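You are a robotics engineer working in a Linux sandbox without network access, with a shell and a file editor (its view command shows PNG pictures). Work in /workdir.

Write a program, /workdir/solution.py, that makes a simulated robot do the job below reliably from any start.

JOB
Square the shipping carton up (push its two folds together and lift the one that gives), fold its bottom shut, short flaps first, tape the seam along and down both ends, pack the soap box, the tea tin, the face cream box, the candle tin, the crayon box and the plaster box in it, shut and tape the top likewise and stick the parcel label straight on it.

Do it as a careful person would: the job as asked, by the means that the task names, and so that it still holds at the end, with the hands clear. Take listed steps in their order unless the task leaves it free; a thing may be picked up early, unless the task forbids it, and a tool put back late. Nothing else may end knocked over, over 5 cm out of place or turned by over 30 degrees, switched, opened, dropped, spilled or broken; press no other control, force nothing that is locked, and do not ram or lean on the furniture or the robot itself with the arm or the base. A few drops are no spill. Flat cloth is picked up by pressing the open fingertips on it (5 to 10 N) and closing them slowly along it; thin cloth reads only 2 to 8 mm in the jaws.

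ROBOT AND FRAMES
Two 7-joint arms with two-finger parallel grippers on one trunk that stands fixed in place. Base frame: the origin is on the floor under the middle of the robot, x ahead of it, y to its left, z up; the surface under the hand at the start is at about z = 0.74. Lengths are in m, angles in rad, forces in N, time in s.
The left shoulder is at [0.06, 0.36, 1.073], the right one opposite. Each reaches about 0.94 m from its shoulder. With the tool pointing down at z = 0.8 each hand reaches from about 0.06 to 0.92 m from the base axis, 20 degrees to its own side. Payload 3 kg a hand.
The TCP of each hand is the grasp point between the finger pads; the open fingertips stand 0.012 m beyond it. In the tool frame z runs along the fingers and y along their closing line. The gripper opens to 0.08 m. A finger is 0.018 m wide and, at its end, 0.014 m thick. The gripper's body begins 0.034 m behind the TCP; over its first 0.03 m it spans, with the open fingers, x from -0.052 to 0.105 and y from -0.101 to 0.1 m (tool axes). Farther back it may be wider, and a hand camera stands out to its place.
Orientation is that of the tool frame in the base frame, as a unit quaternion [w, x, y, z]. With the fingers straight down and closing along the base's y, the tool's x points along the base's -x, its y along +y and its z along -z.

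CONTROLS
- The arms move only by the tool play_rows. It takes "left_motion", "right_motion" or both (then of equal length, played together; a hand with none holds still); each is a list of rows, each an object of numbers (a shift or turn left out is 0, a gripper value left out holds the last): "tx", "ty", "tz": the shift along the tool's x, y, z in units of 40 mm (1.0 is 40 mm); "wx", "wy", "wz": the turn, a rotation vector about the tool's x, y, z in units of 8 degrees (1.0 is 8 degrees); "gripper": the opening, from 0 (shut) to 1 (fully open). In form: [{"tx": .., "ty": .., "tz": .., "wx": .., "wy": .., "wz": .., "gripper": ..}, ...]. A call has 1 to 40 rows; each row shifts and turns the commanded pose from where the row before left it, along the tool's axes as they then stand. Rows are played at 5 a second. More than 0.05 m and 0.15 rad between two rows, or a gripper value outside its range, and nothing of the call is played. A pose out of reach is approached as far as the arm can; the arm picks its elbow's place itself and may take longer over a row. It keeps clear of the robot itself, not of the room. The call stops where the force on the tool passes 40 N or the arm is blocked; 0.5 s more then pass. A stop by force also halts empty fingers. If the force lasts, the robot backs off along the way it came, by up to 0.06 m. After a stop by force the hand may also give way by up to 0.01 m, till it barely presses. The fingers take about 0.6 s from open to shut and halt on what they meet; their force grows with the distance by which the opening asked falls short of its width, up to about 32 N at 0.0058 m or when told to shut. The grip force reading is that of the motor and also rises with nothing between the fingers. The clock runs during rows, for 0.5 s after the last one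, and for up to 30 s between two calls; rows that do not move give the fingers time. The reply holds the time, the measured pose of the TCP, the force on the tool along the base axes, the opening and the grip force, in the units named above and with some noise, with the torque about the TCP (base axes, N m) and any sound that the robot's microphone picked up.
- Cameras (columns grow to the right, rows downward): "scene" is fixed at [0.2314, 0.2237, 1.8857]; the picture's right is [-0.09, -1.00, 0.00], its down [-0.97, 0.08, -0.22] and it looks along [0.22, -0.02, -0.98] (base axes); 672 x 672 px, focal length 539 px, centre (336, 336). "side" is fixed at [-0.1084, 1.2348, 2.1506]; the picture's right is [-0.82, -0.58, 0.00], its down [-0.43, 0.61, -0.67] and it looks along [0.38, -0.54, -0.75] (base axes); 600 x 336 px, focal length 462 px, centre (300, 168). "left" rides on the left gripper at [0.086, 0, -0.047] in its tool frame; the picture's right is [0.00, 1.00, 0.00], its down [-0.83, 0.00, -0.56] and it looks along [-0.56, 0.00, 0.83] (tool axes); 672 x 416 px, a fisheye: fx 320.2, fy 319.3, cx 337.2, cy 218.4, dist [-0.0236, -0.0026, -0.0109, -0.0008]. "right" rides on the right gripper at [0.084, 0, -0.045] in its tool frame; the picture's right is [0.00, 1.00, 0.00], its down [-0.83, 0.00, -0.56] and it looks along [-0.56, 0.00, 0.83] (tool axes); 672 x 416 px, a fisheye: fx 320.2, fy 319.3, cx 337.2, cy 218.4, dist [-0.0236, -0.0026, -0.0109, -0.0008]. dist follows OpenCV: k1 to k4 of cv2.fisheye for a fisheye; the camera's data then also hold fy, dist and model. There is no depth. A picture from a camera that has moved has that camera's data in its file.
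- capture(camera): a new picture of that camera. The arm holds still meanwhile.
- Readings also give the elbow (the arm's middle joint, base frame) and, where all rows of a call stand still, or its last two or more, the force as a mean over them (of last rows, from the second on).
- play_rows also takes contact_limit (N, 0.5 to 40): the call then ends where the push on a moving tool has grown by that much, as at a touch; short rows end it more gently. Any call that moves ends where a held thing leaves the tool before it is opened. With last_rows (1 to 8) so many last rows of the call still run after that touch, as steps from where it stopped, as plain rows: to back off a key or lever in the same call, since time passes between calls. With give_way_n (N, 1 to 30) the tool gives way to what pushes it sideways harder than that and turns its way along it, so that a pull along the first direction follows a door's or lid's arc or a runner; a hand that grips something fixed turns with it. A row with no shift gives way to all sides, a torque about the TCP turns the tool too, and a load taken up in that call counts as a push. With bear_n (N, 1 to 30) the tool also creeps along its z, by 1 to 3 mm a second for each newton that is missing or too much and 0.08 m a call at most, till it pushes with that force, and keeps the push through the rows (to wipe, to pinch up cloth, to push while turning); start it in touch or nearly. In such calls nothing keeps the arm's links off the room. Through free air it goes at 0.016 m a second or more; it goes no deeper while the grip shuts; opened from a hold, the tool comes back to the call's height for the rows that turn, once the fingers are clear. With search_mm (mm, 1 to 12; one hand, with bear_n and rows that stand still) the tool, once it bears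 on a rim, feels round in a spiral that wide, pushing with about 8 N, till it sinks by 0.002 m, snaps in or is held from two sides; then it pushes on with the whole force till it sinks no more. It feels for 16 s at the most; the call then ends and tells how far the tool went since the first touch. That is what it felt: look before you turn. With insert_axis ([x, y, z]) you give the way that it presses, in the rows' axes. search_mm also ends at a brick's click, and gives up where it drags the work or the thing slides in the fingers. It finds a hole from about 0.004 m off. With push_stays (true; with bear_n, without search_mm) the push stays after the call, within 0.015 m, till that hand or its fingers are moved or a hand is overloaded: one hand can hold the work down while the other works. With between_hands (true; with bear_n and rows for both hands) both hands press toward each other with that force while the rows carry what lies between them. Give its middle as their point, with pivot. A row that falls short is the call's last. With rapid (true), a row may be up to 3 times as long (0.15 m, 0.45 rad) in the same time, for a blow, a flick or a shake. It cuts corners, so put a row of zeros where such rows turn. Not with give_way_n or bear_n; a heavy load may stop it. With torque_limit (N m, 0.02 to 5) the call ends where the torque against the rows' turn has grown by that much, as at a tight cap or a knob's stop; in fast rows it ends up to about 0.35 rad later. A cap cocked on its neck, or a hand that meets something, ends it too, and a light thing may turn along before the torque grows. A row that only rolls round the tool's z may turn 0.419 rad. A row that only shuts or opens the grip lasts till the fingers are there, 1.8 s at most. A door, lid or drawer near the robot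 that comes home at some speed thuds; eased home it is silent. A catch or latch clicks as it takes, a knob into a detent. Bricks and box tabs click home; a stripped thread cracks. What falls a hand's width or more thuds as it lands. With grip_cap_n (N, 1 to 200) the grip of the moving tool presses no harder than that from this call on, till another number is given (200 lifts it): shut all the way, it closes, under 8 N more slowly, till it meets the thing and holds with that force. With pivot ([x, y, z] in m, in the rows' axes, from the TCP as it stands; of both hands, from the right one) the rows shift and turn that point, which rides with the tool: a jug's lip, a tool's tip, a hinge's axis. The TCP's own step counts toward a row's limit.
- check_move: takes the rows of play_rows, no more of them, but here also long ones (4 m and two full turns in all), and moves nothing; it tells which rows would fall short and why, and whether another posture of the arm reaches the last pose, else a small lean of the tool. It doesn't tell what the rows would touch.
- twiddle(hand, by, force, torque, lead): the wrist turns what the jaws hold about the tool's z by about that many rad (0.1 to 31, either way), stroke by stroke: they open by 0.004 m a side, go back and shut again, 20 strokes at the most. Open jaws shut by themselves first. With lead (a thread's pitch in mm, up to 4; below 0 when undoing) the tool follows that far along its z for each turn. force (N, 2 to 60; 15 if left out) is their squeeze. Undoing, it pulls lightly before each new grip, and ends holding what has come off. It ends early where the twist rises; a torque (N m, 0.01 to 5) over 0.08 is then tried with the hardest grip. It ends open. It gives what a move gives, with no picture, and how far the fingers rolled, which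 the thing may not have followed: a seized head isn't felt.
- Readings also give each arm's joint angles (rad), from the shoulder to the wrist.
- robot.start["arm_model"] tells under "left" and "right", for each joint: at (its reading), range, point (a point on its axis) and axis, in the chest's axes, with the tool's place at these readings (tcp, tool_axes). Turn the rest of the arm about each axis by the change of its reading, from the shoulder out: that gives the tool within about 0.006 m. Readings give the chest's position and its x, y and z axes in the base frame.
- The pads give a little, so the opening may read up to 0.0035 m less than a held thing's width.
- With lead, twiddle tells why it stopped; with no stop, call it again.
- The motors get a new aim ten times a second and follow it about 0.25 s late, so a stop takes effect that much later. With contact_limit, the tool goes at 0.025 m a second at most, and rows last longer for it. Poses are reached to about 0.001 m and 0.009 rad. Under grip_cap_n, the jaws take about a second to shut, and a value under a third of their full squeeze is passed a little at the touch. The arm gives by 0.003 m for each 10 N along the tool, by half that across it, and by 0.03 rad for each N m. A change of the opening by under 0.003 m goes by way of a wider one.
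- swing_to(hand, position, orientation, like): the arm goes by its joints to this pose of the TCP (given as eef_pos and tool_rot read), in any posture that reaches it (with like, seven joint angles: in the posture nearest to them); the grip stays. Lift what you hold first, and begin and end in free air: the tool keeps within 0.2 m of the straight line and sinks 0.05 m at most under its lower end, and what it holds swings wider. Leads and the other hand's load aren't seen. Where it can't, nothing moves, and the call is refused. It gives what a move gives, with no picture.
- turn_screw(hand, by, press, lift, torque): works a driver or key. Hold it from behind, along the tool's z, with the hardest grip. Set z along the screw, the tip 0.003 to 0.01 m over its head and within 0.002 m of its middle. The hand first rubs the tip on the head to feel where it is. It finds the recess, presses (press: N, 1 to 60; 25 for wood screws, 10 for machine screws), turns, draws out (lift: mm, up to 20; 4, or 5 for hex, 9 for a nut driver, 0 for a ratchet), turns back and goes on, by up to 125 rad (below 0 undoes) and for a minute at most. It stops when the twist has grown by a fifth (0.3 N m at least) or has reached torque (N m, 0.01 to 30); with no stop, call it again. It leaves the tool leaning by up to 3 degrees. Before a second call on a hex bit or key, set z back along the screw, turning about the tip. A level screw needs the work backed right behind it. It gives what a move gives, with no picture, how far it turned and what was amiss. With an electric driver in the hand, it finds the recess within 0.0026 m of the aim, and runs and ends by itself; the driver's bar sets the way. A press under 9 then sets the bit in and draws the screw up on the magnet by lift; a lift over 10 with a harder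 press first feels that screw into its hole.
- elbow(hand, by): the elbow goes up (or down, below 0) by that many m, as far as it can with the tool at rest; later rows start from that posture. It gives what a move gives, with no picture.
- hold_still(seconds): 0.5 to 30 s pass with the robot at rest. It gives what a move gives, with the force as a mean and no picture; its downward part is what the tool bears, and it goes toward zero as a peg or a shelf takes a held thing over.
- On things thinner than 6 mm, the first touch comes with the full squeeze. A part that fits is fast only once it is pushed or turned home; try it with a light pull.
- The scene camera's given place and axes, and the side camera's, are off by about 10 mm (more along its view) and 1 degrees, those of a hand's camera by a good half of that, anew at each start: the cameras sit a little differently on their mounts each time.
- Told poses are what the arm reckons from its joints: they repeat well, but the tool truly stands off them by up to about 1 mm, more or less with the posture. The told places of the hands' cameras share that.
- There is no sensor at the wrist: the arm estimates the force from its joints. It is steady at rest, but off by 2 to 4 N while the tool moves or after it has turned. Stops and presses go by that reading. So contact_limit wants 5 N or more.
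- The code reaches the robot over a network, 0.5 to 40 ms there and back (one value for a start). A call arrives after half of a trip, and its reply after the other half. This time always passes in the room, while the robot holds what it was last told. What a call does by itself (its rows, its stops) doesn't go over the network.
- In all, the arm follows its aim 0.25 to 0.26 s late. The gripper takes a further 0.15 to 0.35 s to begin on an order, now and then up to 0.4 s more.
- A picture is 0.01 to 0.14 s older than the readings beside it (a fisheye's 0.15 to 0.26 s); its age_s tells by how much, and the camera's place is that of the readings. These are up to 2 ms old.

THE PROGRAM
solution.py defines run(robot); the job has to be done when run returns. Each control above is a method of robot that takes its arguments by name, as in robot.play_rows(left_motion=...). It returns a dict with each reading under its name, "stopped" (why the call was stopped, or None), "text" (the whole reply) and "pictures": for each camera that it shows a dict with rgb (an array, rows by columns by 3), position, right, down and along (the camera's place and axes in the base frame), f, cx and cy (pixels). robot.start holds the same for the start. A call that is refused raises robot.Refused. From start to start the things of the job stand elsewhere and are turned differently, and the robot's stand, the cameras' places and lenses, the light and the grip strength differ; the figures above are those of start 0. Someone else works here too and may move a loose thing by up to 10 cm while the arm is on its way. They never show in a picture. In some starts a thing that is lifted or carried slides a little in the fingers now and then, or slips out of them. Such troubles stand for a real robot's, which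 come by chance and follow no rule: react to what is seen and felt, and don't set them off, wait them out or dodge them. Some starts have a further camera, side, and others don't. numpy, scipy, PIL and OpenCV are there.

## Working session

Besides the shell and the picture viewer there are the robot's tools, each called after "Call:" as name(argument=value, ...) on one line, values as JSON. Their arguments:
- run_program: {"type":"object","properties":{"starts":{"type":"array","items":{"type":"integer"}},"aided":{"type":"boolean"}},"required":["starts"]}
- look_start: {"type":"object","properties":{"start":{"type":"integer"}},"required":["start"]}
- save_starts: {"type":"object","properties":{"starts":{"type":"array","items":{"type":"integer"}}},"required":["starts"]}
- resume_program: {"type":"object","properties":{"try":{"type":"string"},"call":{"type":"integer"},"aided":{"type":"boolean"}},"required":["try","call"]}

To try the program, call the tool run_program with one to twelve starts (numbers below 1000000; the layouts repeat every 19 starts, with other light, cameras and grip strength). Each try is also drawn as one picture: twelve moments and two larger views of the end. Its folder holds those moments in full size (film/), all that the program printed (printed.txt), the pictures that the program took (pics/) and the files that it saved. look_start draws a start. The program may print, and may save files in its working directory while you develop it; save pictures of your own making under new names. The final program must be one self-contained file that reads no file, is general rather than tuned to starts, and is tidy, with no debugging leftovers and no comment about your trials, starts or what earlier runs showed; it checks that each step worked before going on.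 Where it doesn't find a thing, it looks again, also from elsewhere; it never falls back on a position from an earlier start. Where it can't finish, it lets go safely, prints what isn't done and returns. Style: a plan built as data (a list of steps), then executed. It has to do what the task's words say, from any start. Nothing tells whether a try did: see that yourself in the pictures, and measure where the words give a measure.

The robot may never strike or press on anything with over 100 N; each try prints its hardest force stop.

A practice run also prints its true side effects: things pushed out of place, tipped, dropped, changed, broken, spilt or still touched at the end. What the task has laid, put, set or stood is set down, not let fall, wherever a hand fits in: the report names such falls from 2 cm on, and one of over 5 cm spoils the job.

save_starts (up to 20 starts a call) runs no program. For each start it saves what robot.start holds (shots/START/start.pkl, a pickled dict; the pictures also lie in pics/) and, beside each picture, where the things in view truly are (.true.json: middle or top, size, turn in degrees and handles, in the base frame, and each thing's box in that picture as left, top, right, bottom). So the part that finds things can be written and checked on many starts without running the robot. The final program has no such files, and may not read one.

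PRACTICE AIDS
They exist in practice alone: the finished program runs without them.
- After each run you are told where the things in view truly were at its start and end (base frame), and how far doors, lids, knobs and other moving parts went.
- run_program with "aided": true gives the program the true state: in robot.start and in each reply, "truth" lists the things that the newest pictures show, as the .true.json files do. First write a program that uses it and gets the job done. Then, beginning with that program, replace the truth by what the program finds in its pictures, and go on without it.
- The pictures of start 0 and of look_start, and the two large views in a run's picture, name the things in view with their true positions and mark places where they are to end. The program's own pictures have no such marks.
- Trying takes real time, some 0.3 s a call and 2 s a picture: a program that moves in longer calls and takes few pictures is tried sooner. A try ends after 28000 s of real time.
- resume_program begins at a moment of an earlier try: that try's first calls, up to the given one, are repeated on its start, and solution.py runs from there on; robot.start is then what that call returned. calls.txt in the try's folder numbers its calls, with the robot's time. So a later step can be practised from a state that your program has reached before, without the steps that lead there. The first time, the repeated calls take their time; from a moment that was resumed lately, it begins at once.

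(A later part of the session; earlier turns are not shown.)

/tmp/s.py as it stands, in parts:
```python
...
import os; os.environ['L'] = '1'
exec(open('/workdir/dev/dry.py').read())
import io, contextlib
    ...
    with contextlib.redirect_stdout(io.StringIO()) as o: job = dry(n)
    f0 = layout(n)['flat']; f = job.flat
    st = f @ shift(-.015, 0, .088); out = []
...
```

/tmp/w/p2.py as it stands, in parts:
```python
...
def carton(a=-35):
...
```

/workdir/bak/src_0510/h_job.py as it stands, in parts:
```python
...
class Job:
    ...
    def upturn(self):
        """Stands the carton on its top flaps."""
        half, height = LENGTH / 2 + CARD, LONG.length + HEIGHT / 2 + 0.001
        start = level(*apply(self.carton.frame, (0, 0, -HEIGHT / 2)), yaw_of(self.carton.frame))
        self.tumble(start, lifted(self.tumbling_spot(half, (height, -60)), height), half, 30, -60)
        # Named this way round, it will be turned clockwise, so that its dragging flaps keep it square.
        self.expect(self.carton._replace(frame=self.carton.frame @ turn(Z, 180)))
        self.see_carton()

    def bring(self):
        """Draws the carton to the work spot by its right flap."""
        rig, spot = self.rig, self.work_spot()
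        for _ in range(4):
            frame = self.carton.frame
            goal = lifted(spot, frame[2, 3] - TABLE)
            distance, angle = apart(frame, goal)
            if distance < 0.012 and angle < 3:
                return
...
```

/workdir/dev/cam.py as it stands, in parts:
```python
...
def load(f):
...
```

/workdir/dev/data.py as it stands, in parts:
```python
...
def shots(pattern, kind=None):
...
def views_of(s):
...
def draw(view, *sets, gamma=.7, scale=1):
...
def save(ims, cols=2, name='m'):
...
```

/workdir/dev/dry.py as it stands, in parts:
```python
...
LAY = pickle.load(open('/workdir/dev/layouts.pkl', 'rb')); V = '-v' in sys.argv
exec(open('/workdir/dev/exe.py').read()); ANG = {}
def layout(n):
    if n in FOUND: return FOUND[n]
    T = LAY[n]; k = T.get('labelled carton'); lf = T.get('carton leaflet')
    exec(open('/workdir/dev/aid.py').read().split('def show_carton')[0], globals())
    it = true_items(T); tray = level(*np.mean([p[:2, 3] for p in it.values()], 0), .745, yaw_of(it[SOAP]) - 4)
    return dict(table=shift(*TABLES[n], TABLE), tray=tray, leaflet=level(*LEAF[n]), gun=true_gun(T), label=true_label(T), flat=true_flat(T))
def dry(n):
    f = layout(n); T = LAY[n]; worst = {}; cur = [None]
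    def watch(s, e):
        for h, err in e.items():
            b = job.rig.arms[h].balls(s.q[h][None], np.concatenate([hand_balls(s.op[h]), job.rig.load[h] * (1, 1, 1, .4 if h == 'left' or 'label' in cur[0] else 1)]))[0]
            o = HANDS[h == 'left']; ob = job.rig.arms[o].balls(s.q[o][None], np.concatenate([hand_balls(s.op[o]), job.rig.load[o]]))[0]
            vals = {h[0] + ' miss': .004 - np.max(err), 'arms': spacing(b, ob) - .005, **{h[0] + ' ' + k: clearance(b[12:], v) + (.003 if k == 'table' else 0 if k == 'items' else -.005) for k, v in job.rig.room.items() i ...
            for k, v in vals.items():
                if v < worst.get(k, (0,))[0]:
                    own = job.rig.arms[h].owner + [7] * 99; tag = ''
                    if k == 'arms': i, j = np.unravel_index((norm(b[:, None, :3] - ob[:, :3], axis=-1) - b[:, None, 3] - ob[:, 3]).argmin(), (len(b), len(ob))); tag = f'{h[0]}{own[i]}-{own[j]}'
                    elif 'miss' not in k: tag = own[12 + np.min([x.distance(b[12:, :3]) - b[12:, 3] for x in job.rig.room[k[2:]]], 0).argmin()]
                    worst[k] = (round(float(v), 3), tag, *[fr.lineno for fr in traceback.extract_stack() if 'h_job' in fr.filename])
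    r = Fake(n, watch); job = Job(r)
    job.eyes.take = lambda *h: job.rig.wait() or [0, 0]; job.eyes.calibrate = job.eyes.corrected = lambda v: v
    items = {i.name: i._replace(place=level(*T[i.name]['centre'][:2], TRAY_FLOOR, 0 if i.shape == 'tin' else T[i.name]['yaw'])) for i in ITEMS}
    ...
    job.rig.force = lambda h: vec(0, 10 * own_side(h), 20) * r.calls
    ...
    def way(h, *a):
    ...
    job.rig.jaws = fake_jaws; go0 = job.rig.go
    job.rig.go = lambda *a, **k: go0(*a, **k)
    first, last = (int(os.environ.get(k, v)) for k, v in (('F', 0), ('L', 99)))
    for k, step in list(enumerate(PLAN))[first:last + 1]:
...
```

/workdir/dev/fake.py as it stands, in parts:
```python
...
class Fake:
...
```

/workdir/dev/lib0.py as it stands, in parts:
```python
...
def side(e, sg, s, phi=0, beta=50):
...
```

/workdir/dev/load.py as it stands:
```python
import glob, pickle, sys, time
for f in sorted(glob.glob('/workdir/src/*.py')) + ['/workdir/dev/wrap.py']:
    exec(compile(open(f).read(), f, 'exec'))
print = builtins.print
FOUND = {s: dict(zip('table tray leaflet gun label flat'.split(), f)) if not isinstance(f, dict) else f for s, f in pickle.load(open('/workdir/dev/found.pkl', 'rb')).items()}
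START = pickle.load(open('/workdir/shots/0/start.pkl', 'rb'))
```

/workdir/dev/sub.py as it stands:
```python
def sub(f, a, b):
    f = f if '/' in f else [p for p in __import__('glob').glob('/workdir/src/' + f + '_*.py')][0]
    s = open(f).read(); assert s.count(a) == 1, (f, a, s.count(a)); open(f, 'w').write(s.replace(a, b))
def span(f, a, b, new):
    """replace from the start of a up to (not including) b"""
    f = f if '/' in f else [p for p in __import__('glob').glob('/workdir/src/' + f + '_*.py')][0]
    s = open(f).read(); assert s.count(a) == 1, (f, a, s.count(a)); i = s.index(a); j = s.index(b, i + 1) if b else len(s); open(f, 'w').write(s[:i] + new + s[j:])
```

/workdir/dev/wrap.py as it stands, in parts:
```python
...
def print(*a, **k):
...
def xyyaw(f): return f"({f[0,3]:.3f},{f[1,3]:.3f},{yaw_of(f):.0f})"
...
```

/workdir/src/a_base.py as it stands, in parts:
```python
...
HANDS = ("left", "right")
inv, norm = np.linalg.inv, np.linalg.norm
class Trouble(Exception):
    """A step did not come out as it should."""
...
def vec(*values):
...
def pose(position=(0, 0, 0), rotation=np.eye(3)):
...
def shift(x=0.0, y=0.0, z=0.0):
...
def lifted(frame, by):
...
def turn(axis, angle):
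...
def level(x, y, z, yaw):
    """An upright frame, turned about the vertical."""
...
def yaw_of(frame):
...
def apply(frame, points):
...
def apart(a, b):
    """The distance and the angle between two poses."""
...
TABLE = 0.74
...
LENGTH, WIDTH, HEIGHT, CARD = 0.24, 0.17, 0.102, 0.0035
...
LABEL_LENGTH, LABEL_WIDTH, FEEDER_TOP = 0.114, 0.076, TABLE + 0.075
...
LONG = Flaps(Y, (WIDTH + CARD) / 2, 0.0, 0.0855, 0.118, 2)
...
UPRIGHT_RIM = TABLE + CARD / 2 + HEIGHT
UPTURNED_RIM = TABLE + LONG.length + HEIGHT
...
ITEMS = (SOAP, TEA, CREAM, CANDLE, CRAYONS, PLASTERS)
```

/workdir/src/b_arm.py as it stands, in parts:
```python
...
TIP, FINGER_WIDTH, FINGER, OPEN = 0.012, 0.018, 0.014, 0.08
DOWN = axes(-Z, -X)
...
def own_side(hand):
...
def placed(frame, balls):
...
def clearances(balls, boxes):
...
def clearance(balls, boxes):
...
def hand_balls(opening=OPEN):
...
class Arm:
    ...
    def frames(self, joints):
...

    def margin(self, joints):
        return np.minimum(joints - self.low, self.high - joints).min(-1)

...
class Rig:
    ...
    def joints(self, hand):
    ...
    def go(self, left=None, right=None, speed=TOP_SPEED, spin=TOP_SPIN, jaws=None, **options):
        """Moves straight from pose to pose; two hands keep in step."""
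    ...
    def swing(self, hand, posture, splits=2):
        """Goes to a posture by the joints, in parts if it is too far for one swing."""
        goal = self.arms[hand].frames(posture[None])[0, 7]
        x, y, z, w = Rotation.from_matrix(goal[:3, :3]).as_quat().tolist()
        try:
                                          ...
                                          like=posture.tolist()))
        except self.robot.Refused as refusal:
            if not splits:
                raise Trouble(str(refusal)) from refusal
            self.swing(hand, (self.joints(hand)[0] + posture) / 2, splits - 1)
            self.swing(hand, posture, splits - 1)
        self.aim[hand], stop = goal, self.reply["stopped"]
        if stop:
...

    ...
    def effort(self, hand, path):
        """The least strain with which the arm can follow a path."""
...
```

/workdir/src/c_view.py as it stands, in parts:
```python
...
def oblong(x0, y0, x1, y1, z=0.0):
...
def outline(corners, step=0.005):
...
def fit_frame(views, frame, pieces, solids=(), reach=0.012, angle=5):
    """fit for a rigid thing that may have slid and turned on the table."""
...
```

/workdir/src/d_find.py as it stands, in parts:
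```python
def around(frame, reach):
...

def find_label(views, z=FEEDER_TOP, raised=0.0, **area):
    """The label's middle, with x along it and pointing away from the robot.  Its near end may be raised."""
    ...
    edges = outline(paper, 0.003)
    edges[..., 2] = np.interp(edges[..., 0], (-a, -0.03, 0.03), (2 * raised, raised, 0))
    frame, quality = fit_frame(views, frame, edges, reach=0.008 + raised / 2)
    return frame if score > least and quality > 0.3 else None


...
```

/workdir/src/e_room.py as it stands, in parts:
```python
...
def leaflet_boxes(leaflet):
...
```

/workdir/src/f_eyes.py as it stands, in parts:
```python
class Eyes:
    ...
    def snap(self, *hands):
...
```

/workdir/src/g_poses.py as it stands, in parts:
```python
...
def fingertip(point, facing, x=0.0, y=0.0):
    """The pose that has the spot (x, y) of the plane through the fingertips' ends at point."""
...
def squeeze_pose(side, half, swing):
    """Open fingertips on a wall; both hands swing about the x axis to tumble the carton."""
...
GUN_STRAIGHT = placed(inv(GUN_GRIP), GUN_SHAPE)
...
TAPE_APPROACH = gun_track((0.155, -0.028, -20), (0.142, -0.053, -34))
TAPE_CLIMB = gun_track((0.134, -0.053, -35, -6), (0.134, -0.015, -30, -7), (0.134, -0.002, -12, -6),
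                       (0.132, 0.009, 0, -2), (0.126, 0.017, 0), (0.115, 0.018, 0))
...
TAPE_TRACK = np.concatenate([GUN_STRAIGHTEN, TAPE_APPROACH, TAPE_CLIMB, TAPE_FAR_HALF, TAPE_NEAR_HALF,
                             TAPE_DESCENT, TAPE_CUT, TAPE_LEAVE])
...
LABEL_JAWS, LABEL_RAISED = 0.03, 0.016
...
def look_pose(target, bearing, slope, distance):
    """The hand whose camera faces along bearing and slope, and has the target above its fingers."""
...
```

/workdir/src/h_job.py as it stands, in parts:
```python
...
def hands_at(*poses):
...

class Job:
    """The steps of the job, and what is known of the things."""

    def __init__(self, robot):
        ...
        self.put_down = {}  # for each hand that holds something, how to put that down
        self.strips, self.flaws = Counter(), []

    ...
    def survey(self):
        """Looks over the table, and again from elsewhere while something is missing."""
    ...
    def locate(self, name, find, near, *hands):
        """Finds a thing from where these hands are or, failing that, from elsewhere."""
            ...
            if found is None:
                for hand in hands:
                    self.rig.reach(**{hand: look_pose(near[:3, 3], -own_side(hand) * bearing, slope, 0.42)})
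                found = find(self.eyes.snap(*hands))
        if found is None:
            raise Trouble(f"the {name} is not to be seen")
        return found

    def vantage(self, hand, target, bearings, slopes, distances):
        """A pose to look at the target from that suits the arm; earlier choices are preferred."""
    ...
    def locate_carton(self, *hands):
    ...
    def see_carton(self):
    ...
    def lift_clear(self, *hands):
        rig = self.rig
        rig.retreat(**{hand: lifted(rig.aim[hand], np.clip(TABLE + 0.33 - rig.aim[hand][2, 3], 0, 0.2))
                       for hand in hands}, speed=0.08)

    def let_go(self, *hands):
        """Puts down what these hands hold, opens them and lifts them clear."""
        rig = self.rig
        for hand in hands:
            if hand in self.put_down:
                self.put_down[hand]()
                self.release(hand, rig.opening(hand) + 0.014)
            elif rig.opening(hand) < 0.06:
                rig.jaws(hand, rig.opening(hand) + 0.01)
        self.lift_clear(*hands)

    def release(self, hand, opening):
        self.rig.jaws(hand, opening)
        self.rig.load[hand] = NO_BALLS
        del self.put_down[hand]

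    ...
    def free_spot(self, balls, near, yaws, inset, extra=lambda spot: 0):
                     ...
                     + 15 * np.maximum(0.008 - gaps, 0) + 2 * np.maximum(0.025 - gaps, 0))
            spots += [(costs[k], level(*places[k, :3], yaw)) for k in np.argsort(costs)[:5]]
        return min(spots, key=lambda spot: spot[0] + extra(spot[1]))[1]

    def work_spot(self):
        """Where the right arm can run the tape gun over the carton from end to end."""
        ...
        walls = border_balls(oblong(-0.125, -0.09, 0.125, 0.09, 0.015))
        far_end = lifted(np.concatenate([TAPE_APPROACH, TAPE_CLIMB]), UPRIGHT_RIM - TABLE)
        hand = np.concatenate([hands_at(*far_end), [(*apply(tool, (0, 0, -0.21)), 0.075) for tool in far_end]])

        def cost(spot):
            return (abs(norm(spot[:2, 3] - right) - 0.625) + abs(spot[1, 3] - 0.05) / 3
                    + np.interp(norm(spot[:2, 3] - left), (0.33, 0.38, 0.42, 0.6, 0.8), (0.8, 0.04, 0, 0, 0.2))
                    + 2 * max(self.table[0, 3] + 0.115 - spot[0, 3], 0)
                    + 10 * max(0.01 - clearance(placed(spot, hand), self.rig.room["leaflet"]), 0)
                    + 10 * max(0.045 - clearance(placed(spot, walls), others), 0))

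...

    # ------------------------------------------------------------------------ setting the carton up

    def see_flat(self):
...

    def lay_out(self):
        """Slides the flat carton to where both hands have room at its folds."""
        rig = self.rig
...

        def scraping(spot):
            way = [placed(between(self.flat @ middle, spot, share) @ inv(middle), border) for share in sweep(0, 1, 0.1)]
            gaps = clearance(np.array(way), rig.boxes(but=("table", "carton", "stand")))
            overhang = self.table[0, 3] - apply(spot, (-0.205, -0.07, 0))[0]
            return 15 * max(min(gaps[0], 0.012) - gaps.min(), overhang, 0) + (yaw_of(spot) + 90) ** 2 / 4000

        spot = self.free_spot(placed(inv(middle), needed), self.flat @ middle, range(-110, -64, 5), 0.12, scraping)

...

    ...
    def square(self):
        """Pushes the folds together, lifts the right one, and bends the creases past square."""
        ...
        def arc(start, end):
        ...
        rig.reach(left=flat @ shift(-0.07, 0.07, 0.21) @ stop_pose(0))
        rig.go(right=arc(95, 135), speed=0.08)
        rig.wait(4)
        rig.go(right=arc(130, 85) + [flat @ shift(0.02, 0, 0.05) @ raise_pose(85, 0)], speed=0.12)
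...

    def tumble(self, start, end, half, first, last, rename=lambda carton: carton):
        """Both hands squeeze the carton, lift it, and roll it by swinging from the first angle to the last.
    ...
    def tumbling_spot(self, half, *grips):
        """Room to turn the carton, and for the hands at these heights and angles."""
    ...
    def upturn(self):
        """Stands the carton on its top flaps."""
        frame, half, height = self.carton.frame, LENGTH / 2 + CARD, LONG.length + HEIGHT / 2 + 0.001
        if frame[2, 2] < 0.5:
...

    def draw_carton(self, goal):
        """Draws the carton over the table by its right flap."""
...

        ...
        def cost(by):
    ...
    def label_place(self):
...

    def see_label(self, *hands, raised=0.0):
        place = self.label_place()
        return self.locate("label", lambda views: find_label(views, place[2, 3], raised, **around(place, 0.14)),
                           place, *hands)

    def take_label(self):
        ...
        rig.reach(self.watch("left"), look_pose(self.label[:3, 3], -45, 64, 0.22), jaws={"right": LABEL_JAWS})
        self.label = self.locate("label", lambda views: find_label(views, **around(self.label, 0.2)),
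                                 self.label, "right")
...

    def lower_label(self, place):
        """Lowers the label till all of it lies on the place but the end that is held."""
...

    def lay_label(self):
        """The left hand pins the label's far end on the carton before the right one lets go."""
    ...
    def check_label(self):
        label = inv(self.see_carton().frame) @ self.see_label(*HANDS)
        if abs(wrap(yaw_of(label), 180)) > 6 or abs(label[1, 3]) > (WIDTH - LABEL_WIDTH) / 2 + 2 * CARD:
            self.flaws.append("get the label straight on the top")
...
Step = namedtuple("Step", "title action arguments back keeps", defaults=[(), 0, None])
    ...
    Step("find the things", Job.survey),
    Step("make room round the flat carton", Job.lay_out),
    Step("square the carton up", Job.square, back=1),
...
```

```bash
cd /workdir && cat > /tmp/e.py <<'E'
exec(open('/workdir/dev/sub.py').read())
sub('b', '''        """Goes to a posture by the joints, in parts if it is too far for one swing."""
        goal = self.arms[hand].frames(posture[None])[0, 7]
''', '''        """Goes to a posture by the joints; in parts, and at last by rows, where a swing is refused."""
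        *track, goal = self.arms[hand].frames(np.linspace(self.joints(hand)[0], posture, 6)[1:])[:, 7]
''')
sub('b', '''        except self.robot.Refused as refusal:
            if not splits:
                raise Trouble(str(refusal)) from refusal
            self.swing(hand, (self.joints(hand)[0] + posture) / 2, splits - 1)
            self.swing(hand, posture, splits - 1)
''', '''        except self.robot.Refused:
            if splits:
                self.swing(hand, (self.joints(hand)[0] + posture) / 2, splits - 1)
                self.swing(hand, posture, splits - 1)
            else:
                self.go(**{hand: [*track, goal]})
''')
sub('b', '''    def margin(self, joints):
''', '''    def span(self, tool):
        """How far the wrist is from the shoulder."""
        return norm(apply(tool, (0, 0, -0.207)) - self.shoulder)

    def margin(self, joints):
''')
sub('h', '''        def scraping(spot):
''', '''        def cost(spot):
''')
sub('h', '''            return 15 * max(min(gaps[0], 0.012) - gaps.min(), overhang, 0) + (yaw_of(spot) + 90) ** 2 / 4000
''', '''            return (15 * max(min(gaps[0], 0.012) - gaps.min(), overhang, 0) + (yaw_of(spot) + 90) ** 2 / 4000
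                    + 6 * max(0.325 - self.left_span(spot @ shift(-0.1, 0, WIDTH / 2)), 0))
''')
sub('h', '0.12, scraping)', '0.12, cost)')
sub('h', 'for k in np.argsort(costs)[:5]]', 'for k in np.argsort(costs)[[0, 1, 2, 4, 7, 11, 17, 25, 35]]]')
sub('h', '''    def lay_out(self):
''', '''    def left_span(self, middle):
        """How far the left arm is unfolded when it takes hold of the opened carton, which lies on its side."""
        return self.rig.arms["left"].span(lifted(middle, 0.04) @ squeeze_pose(-1, LENGTH / 2 + 0.04, 30))

    def lay_out(self):
''')
sub('h', '''        rig.go(right=arc(95, 135), speed=0.08)
''', '''        rig.go(right=arc(95, 128), speed=0.08)
        rig.go(right=arc(131, 135), contact_limit=15)
''')
span('h', '''        frame, half, height = self.carton.frame, LENGTH / 2 + CARD''', '''    def draw_carton''', '''        half, height = LENGTH / 2 + CARD, LONG.length + HEIGHT / 2 + 0.001
        spot = self.tumbling_spot(half, (height, -60))

        def middle():
            return level(*apply(self.carton.frame, (0, 0, -HEIGHT / 2)), yaw_of(self.carton.frame))

        if self.carton.frame[2, 2] > 0.5:
            return
        if self.left_span(middle()) < 0.295:
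            self.tumble(middle(), lifted(spot, middle()[2, 3] - TABLE), half, -5, -5)
        # Named the other way round, it will be turned clockwise, so that its dragging flaps keep it square.
        self.tumble(middle(), lifted(spot, height), half, 30, -60,
                    lambda carton: carton._replace(frame=carton.frame @ turn(Z, 180)))

''')
sub('d', '''    edges[..., 2] = np.interp(edges[..., 0], (-a, -0.03, 0.03), (2 * raised, raised, 0))
    frame, quality = fit_frame(views, frame, edges, reach=0.008 + raised / 2)
''', '''    frame, quality = fit_frame(views, frame, edges[edges[:, 0, 0] > -0.008] if raised else edges,
                               reach=0.016 if raised else 0.008)
''')
sub('d', 'def find_label(views, z=FEEDER_TOP, raised=0.0, **area):', 'def find_label(views, z=FEEDER_TOP, raised=False, **area):')
E
python3 /tmp/e.py; cat > /tmp/l.py <<'E'
exec(open('/workdir/dev/data.py').read())
ims = []
for s in list(shots('06[349]_start*', 'label')):
    if s['step'] != 34: continue
    v = views_of(s); k = [a for a in s['args'] if isinstance(a, dict)][0]
    f = find_label(v, **k); print(s['name'], f is not None and (f[:2, 3].round(3), round(yaw_of(f), 1)), (k['low'] + k['high']) / 2)
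    a, b = LABEL_LENGTH / 2, LABEL_WIDTH / 2; raised = k['raised']
    edges = outline(oblong(-a, -b, a, b), 0.003)
    if f is not None: ims.append(draw(v[0], (apply(f, edges), []), scale=2)[200:500, 460:860])
save(ims, 3)
E
python3 /tmp/l.py | cut -c1-200
```

```text
064_42:66 step 34 (array([ 0.566, -0.01 ]), -7.1) [ 0.5678 -0.0133]
064_43:70 step 34 (array([0.515, 0.044]), -2.0) [0.5194 0.0447]
069_65:58 step 34 (array([0.432, 0.102]), 10.5) [0.4377 0.1008]
069_66:59 step 34 (array([0.392, 0.087]), 13.0) [0.3966 0.0853]
069_67:63 step 34 (array([0.433, 0.043]), 10.5) [0.4396 0.0465]
069_67:64 step 34 (array([0.435, 0.043]), 10.5) [0.4396 0.0465]
069_67:65 step 34 (array([0.441, 0.045]), -0.9) [0.4396 0.0465]
```

View /workdir/pics/m.png

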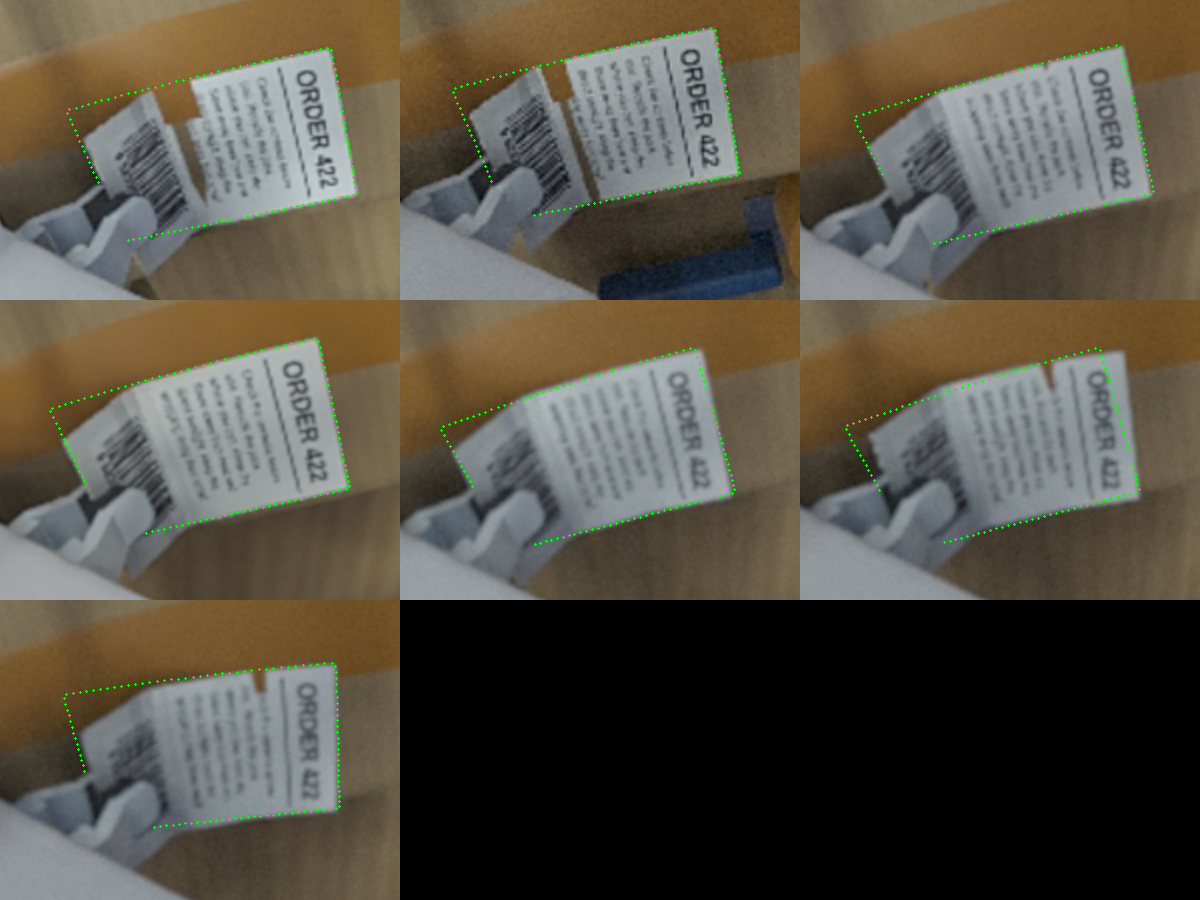

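```bash
cd /workdir && cat > /tmp/e.py <<'E'
exec(open('/workdir/dev/sub.py').read())
sub('d', '''    frame, quality = fit_frame(views, frame, edges[edges[:, 0, 0] > -0.008] if raised else edges,
                               reach=0.016 if raised else 0.008)
''', '''    if raised:
        edges = edges[edges[:, 0, 0] > -0.008]
        frame = fit_frame(views, frame, edges, reach=0.016, angle=15)[0]
    frame, quality = fit_frame(views, frame, edges, reach=0.008)
''')
span('h', '    def see_label(', '''        self.label = self.locate("label"''', '''    def seen_label(self, views, raised=False):
        place = self.label_place()
        return find_label(views, place[2, 3], raised, **around(place, 0.14))

    def take_label(self):
        """Peels the label off the feeder by the end that stands out."""
        rig, self.carton_home = self.rig, None
        if "right" in self.put_down:
            return
        rig.reach(self.watch("left"), look_pose(self.label[:3, 3], -45, 64, 0.22), jaws={"right": LABEL_JAWS})
''')
span('h', '''        place = self.label_place()
        self.lower_label(place)''', '    def lay_label', '''        rig = self.rig
        rig.reach(left=self.watch("left"))
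        self.locate_carton("left")
        place = self.label_place()
        self.lower_label(place)
        for bearing, slope in ((-105, 58), (-120, 68), (-90, 50)):
            rig.reach(left=look_pose(place[:3, 3], yaw_of(place) + bearing, slope, 0.27))
            label = self.seen_label(self.eyes.snap("left"), raised=True)
            if label is not None:
                break
        else:
            self.release("right", LABEL_JAWS)
            raise Trouble("the label is not in the fingers")
        self.offers += 1
        if self.offers < 3 and np.greater(apart(label, place), (0.025, 3.5)).any():
            self.pinch = inv(label) @ place @ self.pinch
            raise Trouble("the label lies askew")

''')
sub('h', '''        label = inv(self.see_carton().frame) @ self.see_label(*HANDS)
''', '''        label = inv(self.see_carton().frame) @ self.locate("label", self.seen_label, self.label_place(), *HANDS)
''')
sub('h', 'self.strips, self.flaws = Counter(), []', 'self.strips, self.offers, self.flaws = Counter(), 0, []')
sub('h', '''                for hand in hands:
                    self.rig.reach(**{hand: look_pose(near[:3, 3], -own_side(hand) * bearing, slope, 0.42)})
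''', '''                for hand in hands:
                    with suppress(Trouble):
                        bearings = -own_side(hand) * (bearing - vec(0, 45, 90))
                        self.rig.reach(**{hand: self.vantage(hand, near[:3, 3], bearings, [slope], [0.42])})
''')
E
python3 /tmp/e.py; python3 /tmp/l.py | cut -c1-200; cat > /tmp/e.py <<'E'
s = open('/workdir/dev/dry.py').read()
a, b = s.index('def layout(n):'), s.index('def dry(n):')
s = s[:a] + '''def layout(n):
    """n >= 19: layout n % 19 seen from another stand"""
    f = dict(FOUND[n % 19]); T = LAY[n % 19]; r = np.random.default_rng(n)
    d = vec(r.choice([.25, .3, .35, .4, .45]), r.choice([.55, .6, .65, .7, .75]), TABLE) - f['table'][:3, 3] if n >= 19 else 0 * X; d[2] = 0
    f = {k: pose(d) @ v @ (level(*r.normal(0, .003, 2), 0, r.normal(0, 1)) if n >= 19 and k != 'table' else pose()) for k, v in f.items()}
    return f, {i.name: dict(T[i.name], centre=d + T[i.name]['centre']) for i in ITEMS}
''' + s[b:]
s = s.replace('f = layout(n); T = LAY[n];', 'f, T = layout(n);').replace('Fake(n, watch)', 'Fake(n % 19, watch)').replace("if v < worst.get(k, (0,))[0]:", "if v < worst.get(k, (0,))[0] and not (k == 'r rack' and s.t < 45):")
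open('/workdir/dev/dry.py', 'w').write(s)
E
python3 /tmp/e.py; sed -i "s/layout(n)\['flat'\]/layout(n)[0]['flat']/" /tmp/s.py;  export OMP_NUM_THREADS=1; (python3 /tmp/s.py 16 1 7 > /tmp/o1 2>&1 &); python3 /tmp/s.py 18 15 10 > /tmp/o2; sleep 2; cat /tmp/o1 /tmp/o2; time dev/dryall 16 18
```

```text
064_42:66 step 34 (array([ 0.567, -0.011]), -7.1) [ 0.5678 -0.0133]
064_43:70 step 34 (array([0.515, 0.044]), -2.0) [0.5194 0.0447]
069_65:58 step 34 (array([0.432, 0.102]), 8.9) [0.4377 0.1008]
069_66:59 step 34 (array([0.392, 0.087]), 13.2) [0.3966 0.0853]
069_67:63 step 34 (array([0.433, 0.045]), 7.0) [0.4396 0.0465]
069_67:64 step 34 (array([0.439, 0.047]), 3.3) [0.4396 0.0465]
069_67:65 step 34 (array([0.442, 0.045]), -1.1) [0.4396 0.0465]
16 edge 0.25 (0.384,0.136,-74) -> (0.485,0.148,-80) l 0.311 0.0 489 r 0.45 0.0 400 []
1 edge 0.25 (0.385,0.182,-74) -> (0.465,0.213,-100) l 0.431 0.0 139 r 0.408 0.0 220 []
7 edge 0.35 (0.532,0.159,-74) -> (0.465,0.162,-85) l 0.325 0.0 373 r 0.418 0.0 290 []
18 edge 0.25 (0.372,0.270,-3) -> (0.465,0.239,-100) l 0.443 0.0 140 r 0.427 0.0 224 ["18 1 make room round the flat carton t=31 swings=3 cpu=10.4 {'arms': (-0.016, 'r4-4', 228)}  (0.465,"]
15 edge 0.3 (0.521,0.146,-74) -> (0.527,0.169,-95) l 0.443 0.0 179 r 0.439 0.0 209 []
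10 edge 0.35 (0.529,0.098,-68) -> (0.512,0.104,-90) l 0.383 0.0 328 r 0.412 0.0 305 []
16 8 take the tape gun t=14 swings=2 cpu=1.0 {'r table': (-0.051, 7, 599)}  (0.375,0.145,14)
16 9 start the tape on the bottom's far end t=15 swings=0 cpu=4.3 {'r leaflet': (-0.041, 7, 628)}  (0.375,0.145,14)
16 11 put the tape gun back t=14 swings=2 cpu=0.5 {'r table': (-0.069, 7, 681, 138)}  (0.375,0.145,14)
16 15 spread the top's short flaps t=15 swings=1 cpu=0.3 {'l leaflet': (-0.009, 7, 413, 406)}  (0.375,0.145,14)
16 23 set the top's short flaps upright t=14 swings=1 cpu=1.7 {'l leaflet': (-0.034, 7, 417, 406)}  (0.375,0.145,14)
16 28 take the tape gun t=7 swings=0 cpu=0.0 {'r table': (-0.051, 7, 599)}  (0.375,0.145,14)
16 29 start the tape on the top's far end t=0 swings=0 cpu=6.0  TROUBLE the right arm finds no clear way @[625] (0.375,0.145,14)
16 total t=501 swings=16 calls=331 edge 0.25 work (0.375,0.145,14)
18 1 make room round the flat carton t=31 swings=3 cpu=10.2 {'arms': (-0.016, 'r4-4', 228)}  (0.465,0.239,-100)
18 8 take the tape gun t=10 swings=1 cpu=0.4 {'r table': (-0.051, 7, 599)}  (0.384,0.139,13)
18 11 put the tape gun back t=9 swings=0 cpu=0.1 {'r table': (-0.069, 7, 681, 138)}  (0.384,0.139,13)
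18 28 take the tape gun t=7 swings=0 cpu=0.0 {'r table': (-0.051, 7, 599)}  (0.384,0.139,13)
18 31 put the tape gun back t=9 swings=0 cpu=0.1 {'r table': (-0.069, 7, 681, 138)}  (0.384,0.139,13)
18 total t=626 swings=18 calls=399 edge 0.25 work (0.384,0.139,13)
real	0m53.189s
user	1m35.554s
sys	0m0.978s
```

```bash
cd /workdir && sed -i "s/not (k == 'r rack' and s.t < 45)/not (k == 'r rack' and s.t < 45) and not (k == 'r table' and 'tape gun' in cur[0])/" dev/dry.py && time dev/dryall 0 1 2 3 4 5 6 7 8 9 10 11 12 13 14 15 17
```

```text
0 total t=672 swings=24 calls=441 edge 0.25 work (0.376,0.144,14)
2 total t=588 swings=12 calls=386 edge 0.4 work (0.534,0.024,-5)
4 total t=559 swings=5 calls=369 edge 0.45 work (0.564,0.034,-8)
6 total t=599 swings=12 calls=390 edge 0.3 work (0.418,0.152,10)
8 total t=600 swings=16 calls=394 edge 0.35 work (0.427,0.146,9)
10 total t=603 swings=11 calls=409 edge 0.35 work (0.435,0.102,7)
12 total t=572 swings=6 calls=375 edge 0.4 work (0.505,0.100,0)
14 6 fold the bottom's long flaps t=28 swings=2 cpu=6.5 {'arms': (-0.006, 'l4-4', 447)}  (0.470,0.112,4)
14 total t=761 swings=54 calls=479 edge 0.35 work (0.470,0.112,4)
17 total t=570 swings=8 calls=377 edge 0.45 work (0.564,0.034,-8)
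1 total t=675 swings=30 calls=435 edge 0.25 work (0.375,0.145,14)
3 total t=589 swings=8 calls=401 edge 0.45 work (0.564,0.034,-8)
5 26 fold the top's long flaps t=29 swings=2 cpu=4.1 {'arms': (-0.005, 'l5-4', 448)}  (0.520,0.084,-2)
5 30 tape the top's seam and near end t=25 swings=1 cpu=0.4 {'r rack': (-0.004, 2, 669, 647)}  (0.520,0.084,-2)
5 31 put the tape gun back t=9 swings=0 cpu=2.2 {'r rack': (-0.006, 2, 680, 606)}  (0.520,0.084,-2)
5 total t=753 swings=49 calls=464 edge 0.4 work (0.520,0.084,-2)
7 total t=600 swings=9 calls=381 edge 0.35 work (0.418,0.134,10)
9 total t=622 swings=20 calls=401 edge 0.3 work (0.393,0.133,12)
11 6 fold the bottom's long flaps t=28 swings=2 cpu=6.2 {'arms': (-0.006, 'l5-4', 448)}  (0.478,0.104,3)
11 26 fold the top's long flaps t=30 swings=2 cpu=4.4 {'arms': (-0.012, 'l5-4', 448)}  (0.478,0.104,3)
11 total t=749 swings=49 calls=467 edge 0.35 work (0.478,0.104,3)
13 total t=610 swings=16 calls=395 edge 0.4 work (0.524,0.058,-3)
15 total t=608 swings=16 calls=400 edge 0.3 work (0.393,0.133,12)
real	6m11.237s
user	12m2.700s
sys	0m4.985s
```

View /workdir/runs/069_start54/pics/000_scene.png

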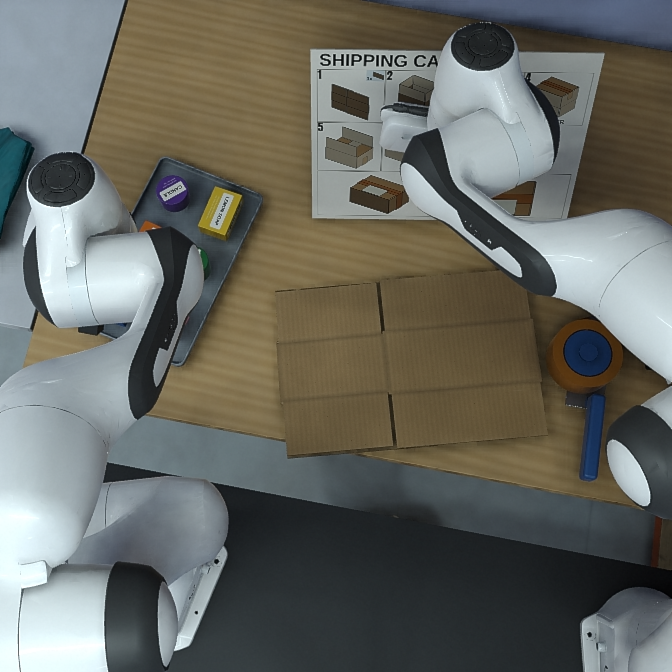

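```bash
cd /workdir && grep -l " carton=" runs/*/log.txt | head; cat > /tmp/m.py <<'E'
import sys; sys.argv = ['x']; __name__ = 'x'
import os; os.environ['L'] = '0'
exec(open('/workdir/dev/dry.py').read())
job = dry(16); rig = job.rig
far = np.concatenate([TAPE_APPROACH, TAPE_CLIMB]); hand = np.concatenate([placed(t, hand_balls(.022)) for t in far] + [[(*apply(tool, (0, 0, -0.21)), 0.06) for tool in far]])
for yaw in (-10, 0, 10, 15, 20, 25, 30, 40):
    print('yaw', yaw)
    for y in np.arange(.0, .25, .04):
        row = []
        for x in np.arange(.33, .44, .025):
            f = level(x, y, UPRIGHT_RIM, yaw); c = clearance(placed(f, hand), rig.room['leaflet'])
            e = [min(rig.effort('right', list(g @ TAPE_TRACK)), 9.9) if c > -.012 else 9.9 for g in (f, lifted(f, UPTURNED_RIM - UPRIGHT_RIM))]
            row.append(f'{c*1000:4.0f} {e[0]:.2f}/{e[1]:.2f}' if max(e) < 2 else '      .       ')
        if any('/' in r for r in row): print(f'  y={y:.2f}', *row)
E
python3 /tmp/m.py
```

```text
runs/066_start38/log.txt
runs/066_start45/log.txt
16 total t=13 swings=0 calls=10 edge 0.25 work (0.375,0.145,14)
yaw -10
yaw 0
yaw 10
  y=0.04   -2 1.02/1.66       .              .              .              .       
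  y=0.08   -9 0.86/0.83       .              .              .              .       
yaw 15
  y=0.04   -7 1.20/1.67       .              .              .              .       
yaw 20
  y=0.04   -8 1.78/1.69       .              .              .              .       
yaw 25
yaw 30
yaw 40
  y=0.00   -9 0.40/0.31       .              .              .              .       
```

```bash
cd /workdir && grep -h -B1 -A1 " carton=" runs/066_start38/log.txt runs/066_start45/log.txt | cut -c1-220 | head -14; sed -i 's/c > -.012/c > -.045/; s/max(e) < 2/max(e) < .6/; s/(-10, 0, 10, 15, 20, 25, 30, 40)/(0, 7, 14, 22, 30, 40, 50)/' /tmp/m.py; python3 /tmp/m.py
```

```text
  #46 hold t=72.6 L(0.420,0.450,1.180) F(-1,1,0) o80.0 R(0.420,-0.120,1.181) F(-1,0,2) o80.0 |  
  #49 play5 t=75.1 L(0.499,0.500,1.141) F(0,-0,-1) o80.0 R(0.520,0.049,1.140) F(-1,4,1) o80.0 | carton=821,63,873,-100,0 
  #50 hold t=76.1 L(0.499,0.500,1.141) F(1,-0,-0) o80.0 R(0.520,0.050,1.140) F(0,3,1) o80.0 |  
--
  #28 play11 t=42.8 R(0.564,-0.105,0.969) F(-4,0,-1) o21.8 M0.1 |  
  #29 play1 t=44.5 R(0.564,-0.106,0.968) F(-3,-1,1) o79.9 | C=528,159,742,-73,0 bluet=591,-119,930,-6,123 carton=862,-58,873,-90,0 
  #30 play2 t=45.4 R(0.578,-0.174,0.968) F(-4,0,1) o79.9 | bluet=605,-186,930,2,121 carton=872,-57,873,-89,0 
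  #31 hold t=47.4 L(0.521,0.200,1.100) F(-2,-1,-1) o79.9 R(0.578,-0.174,0.968) F(-2,-1,-1) o79.9 |  
--
 [ 0.     0.     0.     1.   ]]
  #56 play2 t=69.9 R(0.549,-0.116,1.002) F(-1,1,-1) o79.9 | carton=892,-53,873,-84,0 
  #57 hold t=71.0 L(0.520,0.201,1.160) F(-1,-1,-0) o79.9 R(0.549,-0.116,1.002) F(0,-0,0) o79.9 |  
16 total t=13 swings=0 calls=10 edge 0.25 work (0.375,0.145,14)
yaw 0
yaw 7
  y=0.12       .         -35 0.11/0.42       .              .              .       
  y=0.16       .         -42 0.37/0.29       .              .              .       
yaw 14
  y=0.12  -19 0.07/0.23  -42 0.19/0.10       .              .              .       
  y=0.16  -26 0.00/0.03       .              .              .              .       
  y=0.20  -32 0.04/0.00       .              .              .              .       
  y=0.24  -36 0.11/0.00  -41 0.34/0.05       .              .              .       
yaw 22
  y=0.16  -28 0.23/0.07       .              .              .              .       
  y=0.20  -27 0.29/0.01  -40 0.56/0.24       .              .              .       
yaw 30
  y=0.16  -25 0.42/0.25       .              .              .              .       
yaw 40
  y=0.00   -9 0.40/0.31  -32 0.59/0.35       .              .              .       
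yaw 50
  y=0.00   -9 0.54/0.10       .              .              .              .       
```

```bash
cd /workdir && cat > /tmp/e.py <<'E'
exec(open('/workdir/dev/sub.py').read())
sub('h', '''        far_end = lifted(np.concatenate([TAPE_APPROACH, TAPE_CLIMB]), UPRIGHT_RIM - TABLE)
        hand = np.concatenate([hands_at(*far_end), [(*apply(tool, (0, 0, -0.21)), 0.075) for tool in far_end]])
''', '')
sub('h', 'placed(spot, hand), self.rig.room["leaflet"]', 'placed(spot, TAPING_HAND), self.rig.room["leaflet"]')
sub('h', '''class Job:
''', '''# The right hand and wrist beyond the upright carton's far end, in the frame of the carton's foot.
TAPING_HAND = np.concatenate([placed(lifted(tool, UPRIGHT_RIM - TABLE), np.r_[hand_balls(), [(0, 0, -0.21, 0.075)]])
                              for tool in (*TAPE_APPROACH, *TAPE_CLIMB)])


class Job:
''')
sub('h', '''    # ------------------------------------------------------------------------ setting the carton up
''', '''    def nudge_leaflet(self):
        """Pushes the leaflet back a little by its foot, if it stands where the taping hand has to go."""
        rig, hand = self.rig, placed(self.work_spot(), TAPING_HAND)
        lack = -clearance(hand, rig.room["leaflet"])
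        if lack > 0.005:
            aside = np.clip(placed(inv(self.leaflet), hand)[:, 1].mean() * 1.4, -0.18, 0.18)
            most = 0.036 * (1 + (aside / 0.16) ** 2)  # pushed near an end, it turns more than its middle moves
            before, pushed = (self.leaflet @ fingertip((0.018 + x, aside, 0.05), turn(Y, -32) @ DOWN, -FINGER_WIDTH / 2)
                              for x in (-0.025, min(lack + 0.025, most)))
            rig.reach(left=[before, pushed], jaws={"left": 0})
            rig.go(left=pushed, contact_limit=12)
            rig.go(left=[before, lifted(before, 0.1)])
            self.survey()

    # ------------------------------------------------------------------------ setting the carton up
''')
sub('h', '''    Step("make room round''', '''    Step("make room for taping", Job.nudge_leaflet),
    Step("make room round''')
s = open('/workdir/dev/dry.py').read()
s = s.replace("    job.rig.go = lambda *a, **k: go0(*a, **k)\n", """    def go(*a, **k):
        if 'room for taping' in cur[0] and 'contact_limit' in k:
            p = apply(inv(job.leaflet) @ k['left'], (-.009, 0, .012)); c = -.16 ** 2 / p[1]; job.leaflet = job.leaflet @ shift(.095, c) @ turn(Z, -math.degrees((p[0] - .018) / (p[1] - c))) @ shift(-.095, -c); print(n, 'NUDGE', p.round(3), xyyaw(job.leaflet))
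        return go0(*a, **k)
    job.rig.go = go
""")
open('/workdir/dev/dry.py', 'w').write(s)
E
python3 /tmp/e.py; sed -n 33,39p src/d_find.py; dev/dryall 16 1
```

```text
def find_leaflet(top):
    """The middle of the leaflet's foot, with x pointing under it."""
    frame, score = top.find_patches([("grey", 1, oblong(0, -0.21, 0.02, 0.21)),
                                     ("white", 0.5, oblong(0, -0.21, 0.15, 0.21)),
                                     ("wood", 1, oblong(-0.02, -0.21, 0, 0.21))], range(-30, 31, 2))
    return frame if score > 1.5 else None

16 NUDGE [0.092 0.164 0.05 ] (0.687,0.066,-3)
16 1 make room for taping t=27 swings=2 cpu=2.0 {'l leaflet': (-0.072, 7, 207)}  (0.384,0.136,-74)
16 30 start the tape on the top's far end t=15 swings=0 cpu=5.7 {'r leaflet': (-0.013, 7, 645)}  (0.375,0.145,14)
16 total t=654 swings=24 calls=426 edge 0.25 work (0.375,0.145,14)
1 total t=675 swings=30 calls=435 edge 0.25 work (0.375,0.145,14)
```

```bash
cd /workdir && cat > /tmp/m.py <<'E'
exec(open('/workdir/dev/load.py').read())
for L in (level(.652, .042, .745, 10), level(.687, .066, .745, -3)):
  for spot in (level(.375, .145, UPRIGHT_RIM, 14), level(.357, .155, UPRIGHT_RIM, 16)):
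    for name, b in (('hand', hand_balls(.022)), ('gun', GUN_STRAIGHT), ('wrist', np.array([(0, 0, -.21, .075)]))):
        P = np.array([placed(spot @ t, b) for t in TAPE_TRACK[:14]]); c = clearances(P, leaflet_boxes(L)); i, j = np.unravel_index(c.argmin(), c.shape)
        print(name, c.min().round(3), i, b[j], apply(inv(L), P[i, j, :3]).round(3))
E
python3 /tmp/m.py; python3 - <<'E'
import json
for e in json.load(open('/workdir/shots/16/pics/000_scene.true.json')):
    if isinstance(e, dict) and 'leaflet' in e.get('name', ''): print(e)
E
```

```text
hand -0.065 7 [ 0.     0.075 -0.08   0.031] [0.089 0.108 0.147]
gun -0.017 7 [-0.075  0.052 -0.015  0.028] [0.024 0.169 0.098]
wrist -0.045 7 [ 0.     0.    -0.21   0.075] [ 0.036 -0.026  0.189]
hand -0.051 7 [ 0.     0.075 -0.08   0.031] [0.075 0.133 0.147]
gun -0.001 7 [-0.075  0.052 -0.015  0.028] [0.007 0.192 0.098]
wrist -0.035 7 [ 0.     0.    -0.21   0.075] [ 0.026 -0.002  0.189]
hand -0.008 7 [ 0.     0.075 -0.08   0.031] [0.029 0.1   0.147]
gun 0.051 7 [-0.075  0.052 -0.015  0.028] [-0.048  0.144  0.098]
wrist -0.017 7 [ 0.     0.    -0.21   0.075] [ 0.008 -0.043  0.189]
hand 0.011 7 [ 0.     0.075 -0.08   0.031] [0.009 0.121 0.147]
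gun 0.068 5 [-0.105  0.052 -0.015  0.028] [-0.049  0.033  0.144]
wrist -0.003 7 [ 0.     0.    -0.21   0.075] [-0.007 -0.022  0.189]
```

```bash
cd /workdir && cat > /tmp/e.py <<'E'
exec(open('/workdir/dev/sub.py').read())
span('h', '''        rig, hand = self.rig, placed(self.work_spot(), TAPING_HAND)''', '''    # ------------------------------------------------------------------------ setting the carton up''', '''        rig, middle = self.rig, shift(0.095)
        home = self.leaflet @ middle
        for _ in range(2):
            hand = placed(self.work_spot(), TAPING_HAND)
            lack, spare = -clearance(hand, rig.room["leaflet"]), 0.041 - apart(self.leaflet @ middle, home)[0]
            if min(lack, spare) < 0.005:
                return
            aside = np.clip(2 * placed(inv(self.leaflet), hand)[:, 1].mean(), -0.185, 0.185)
            most = spare * (1 + (aside / 0.23) ** 2)  # pushed near an end, it turns, and its middle moves less
            before, pushed = (self.leaflet @ fingertip((0.018 + x, aside, 0.05), turn(Y, -32) @ DOWN, -FINGER_WIDTH / 2)
                              for x in (-0.025, min(lack + 0.025, most)))
            rig.reach(left=[before, pushed], jaws={"left": 0})
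            rig.go(left=pushed, contact_limit=12)
            rig.go(left=[before, lifted(before, 0.1)])
            self.survey()

''')
s = open('/workdir/dev/sum').read().replace('k>=17 && k<=22', 'k>=18 && k<=23'); open('/workdir/dev/sum', 'w').write(s)
E
python3 /tmp/e.py; grep -n "STEP" dev/aid.py | cut -c1-160; dev/dryall 16 0; ./build dev/wrap.py dev/aid.py dev/exe.py; cp -r src /tmp/w/srcfuzz; (nohup dev/dryall $(seq 100 139) > /tmp/fuzz.txt 2>&1 &)
```

```text
40:    SHOTS.append(dict(kind=kind, step=STEP, views=[(v.hand, v.number, v.frame, v.balls) for v in views], wood=JOB.eyes.wood, args=[tuple(a) if isinstance(a, 
16 NUDGE [0.086 0.185 0.05 ] (0.679,0.064,-2)
16 NUDGE [0.037 0.17  0.05 ] (0.689,0.069,-5)
16 1 make room for taping t=47 swings=2 cpu=2.5 {'l leaflet': (-0.053, 7, 211)}  (0.384,0.136,-74)
16 30 start the tape on the top's far end t=15 swings=0 cpu=6.4 {'r leaflet': (-0.007, 7, 649)}  (0.375,0.145,14)
16 total t=674 swings=24 calls=439 edge 0.25 work (0.375,0.145,14)
0 total t=672 swings=24 calls=441 edge 0.25 work (0.376,0.144,14)
2654 solution.py
```

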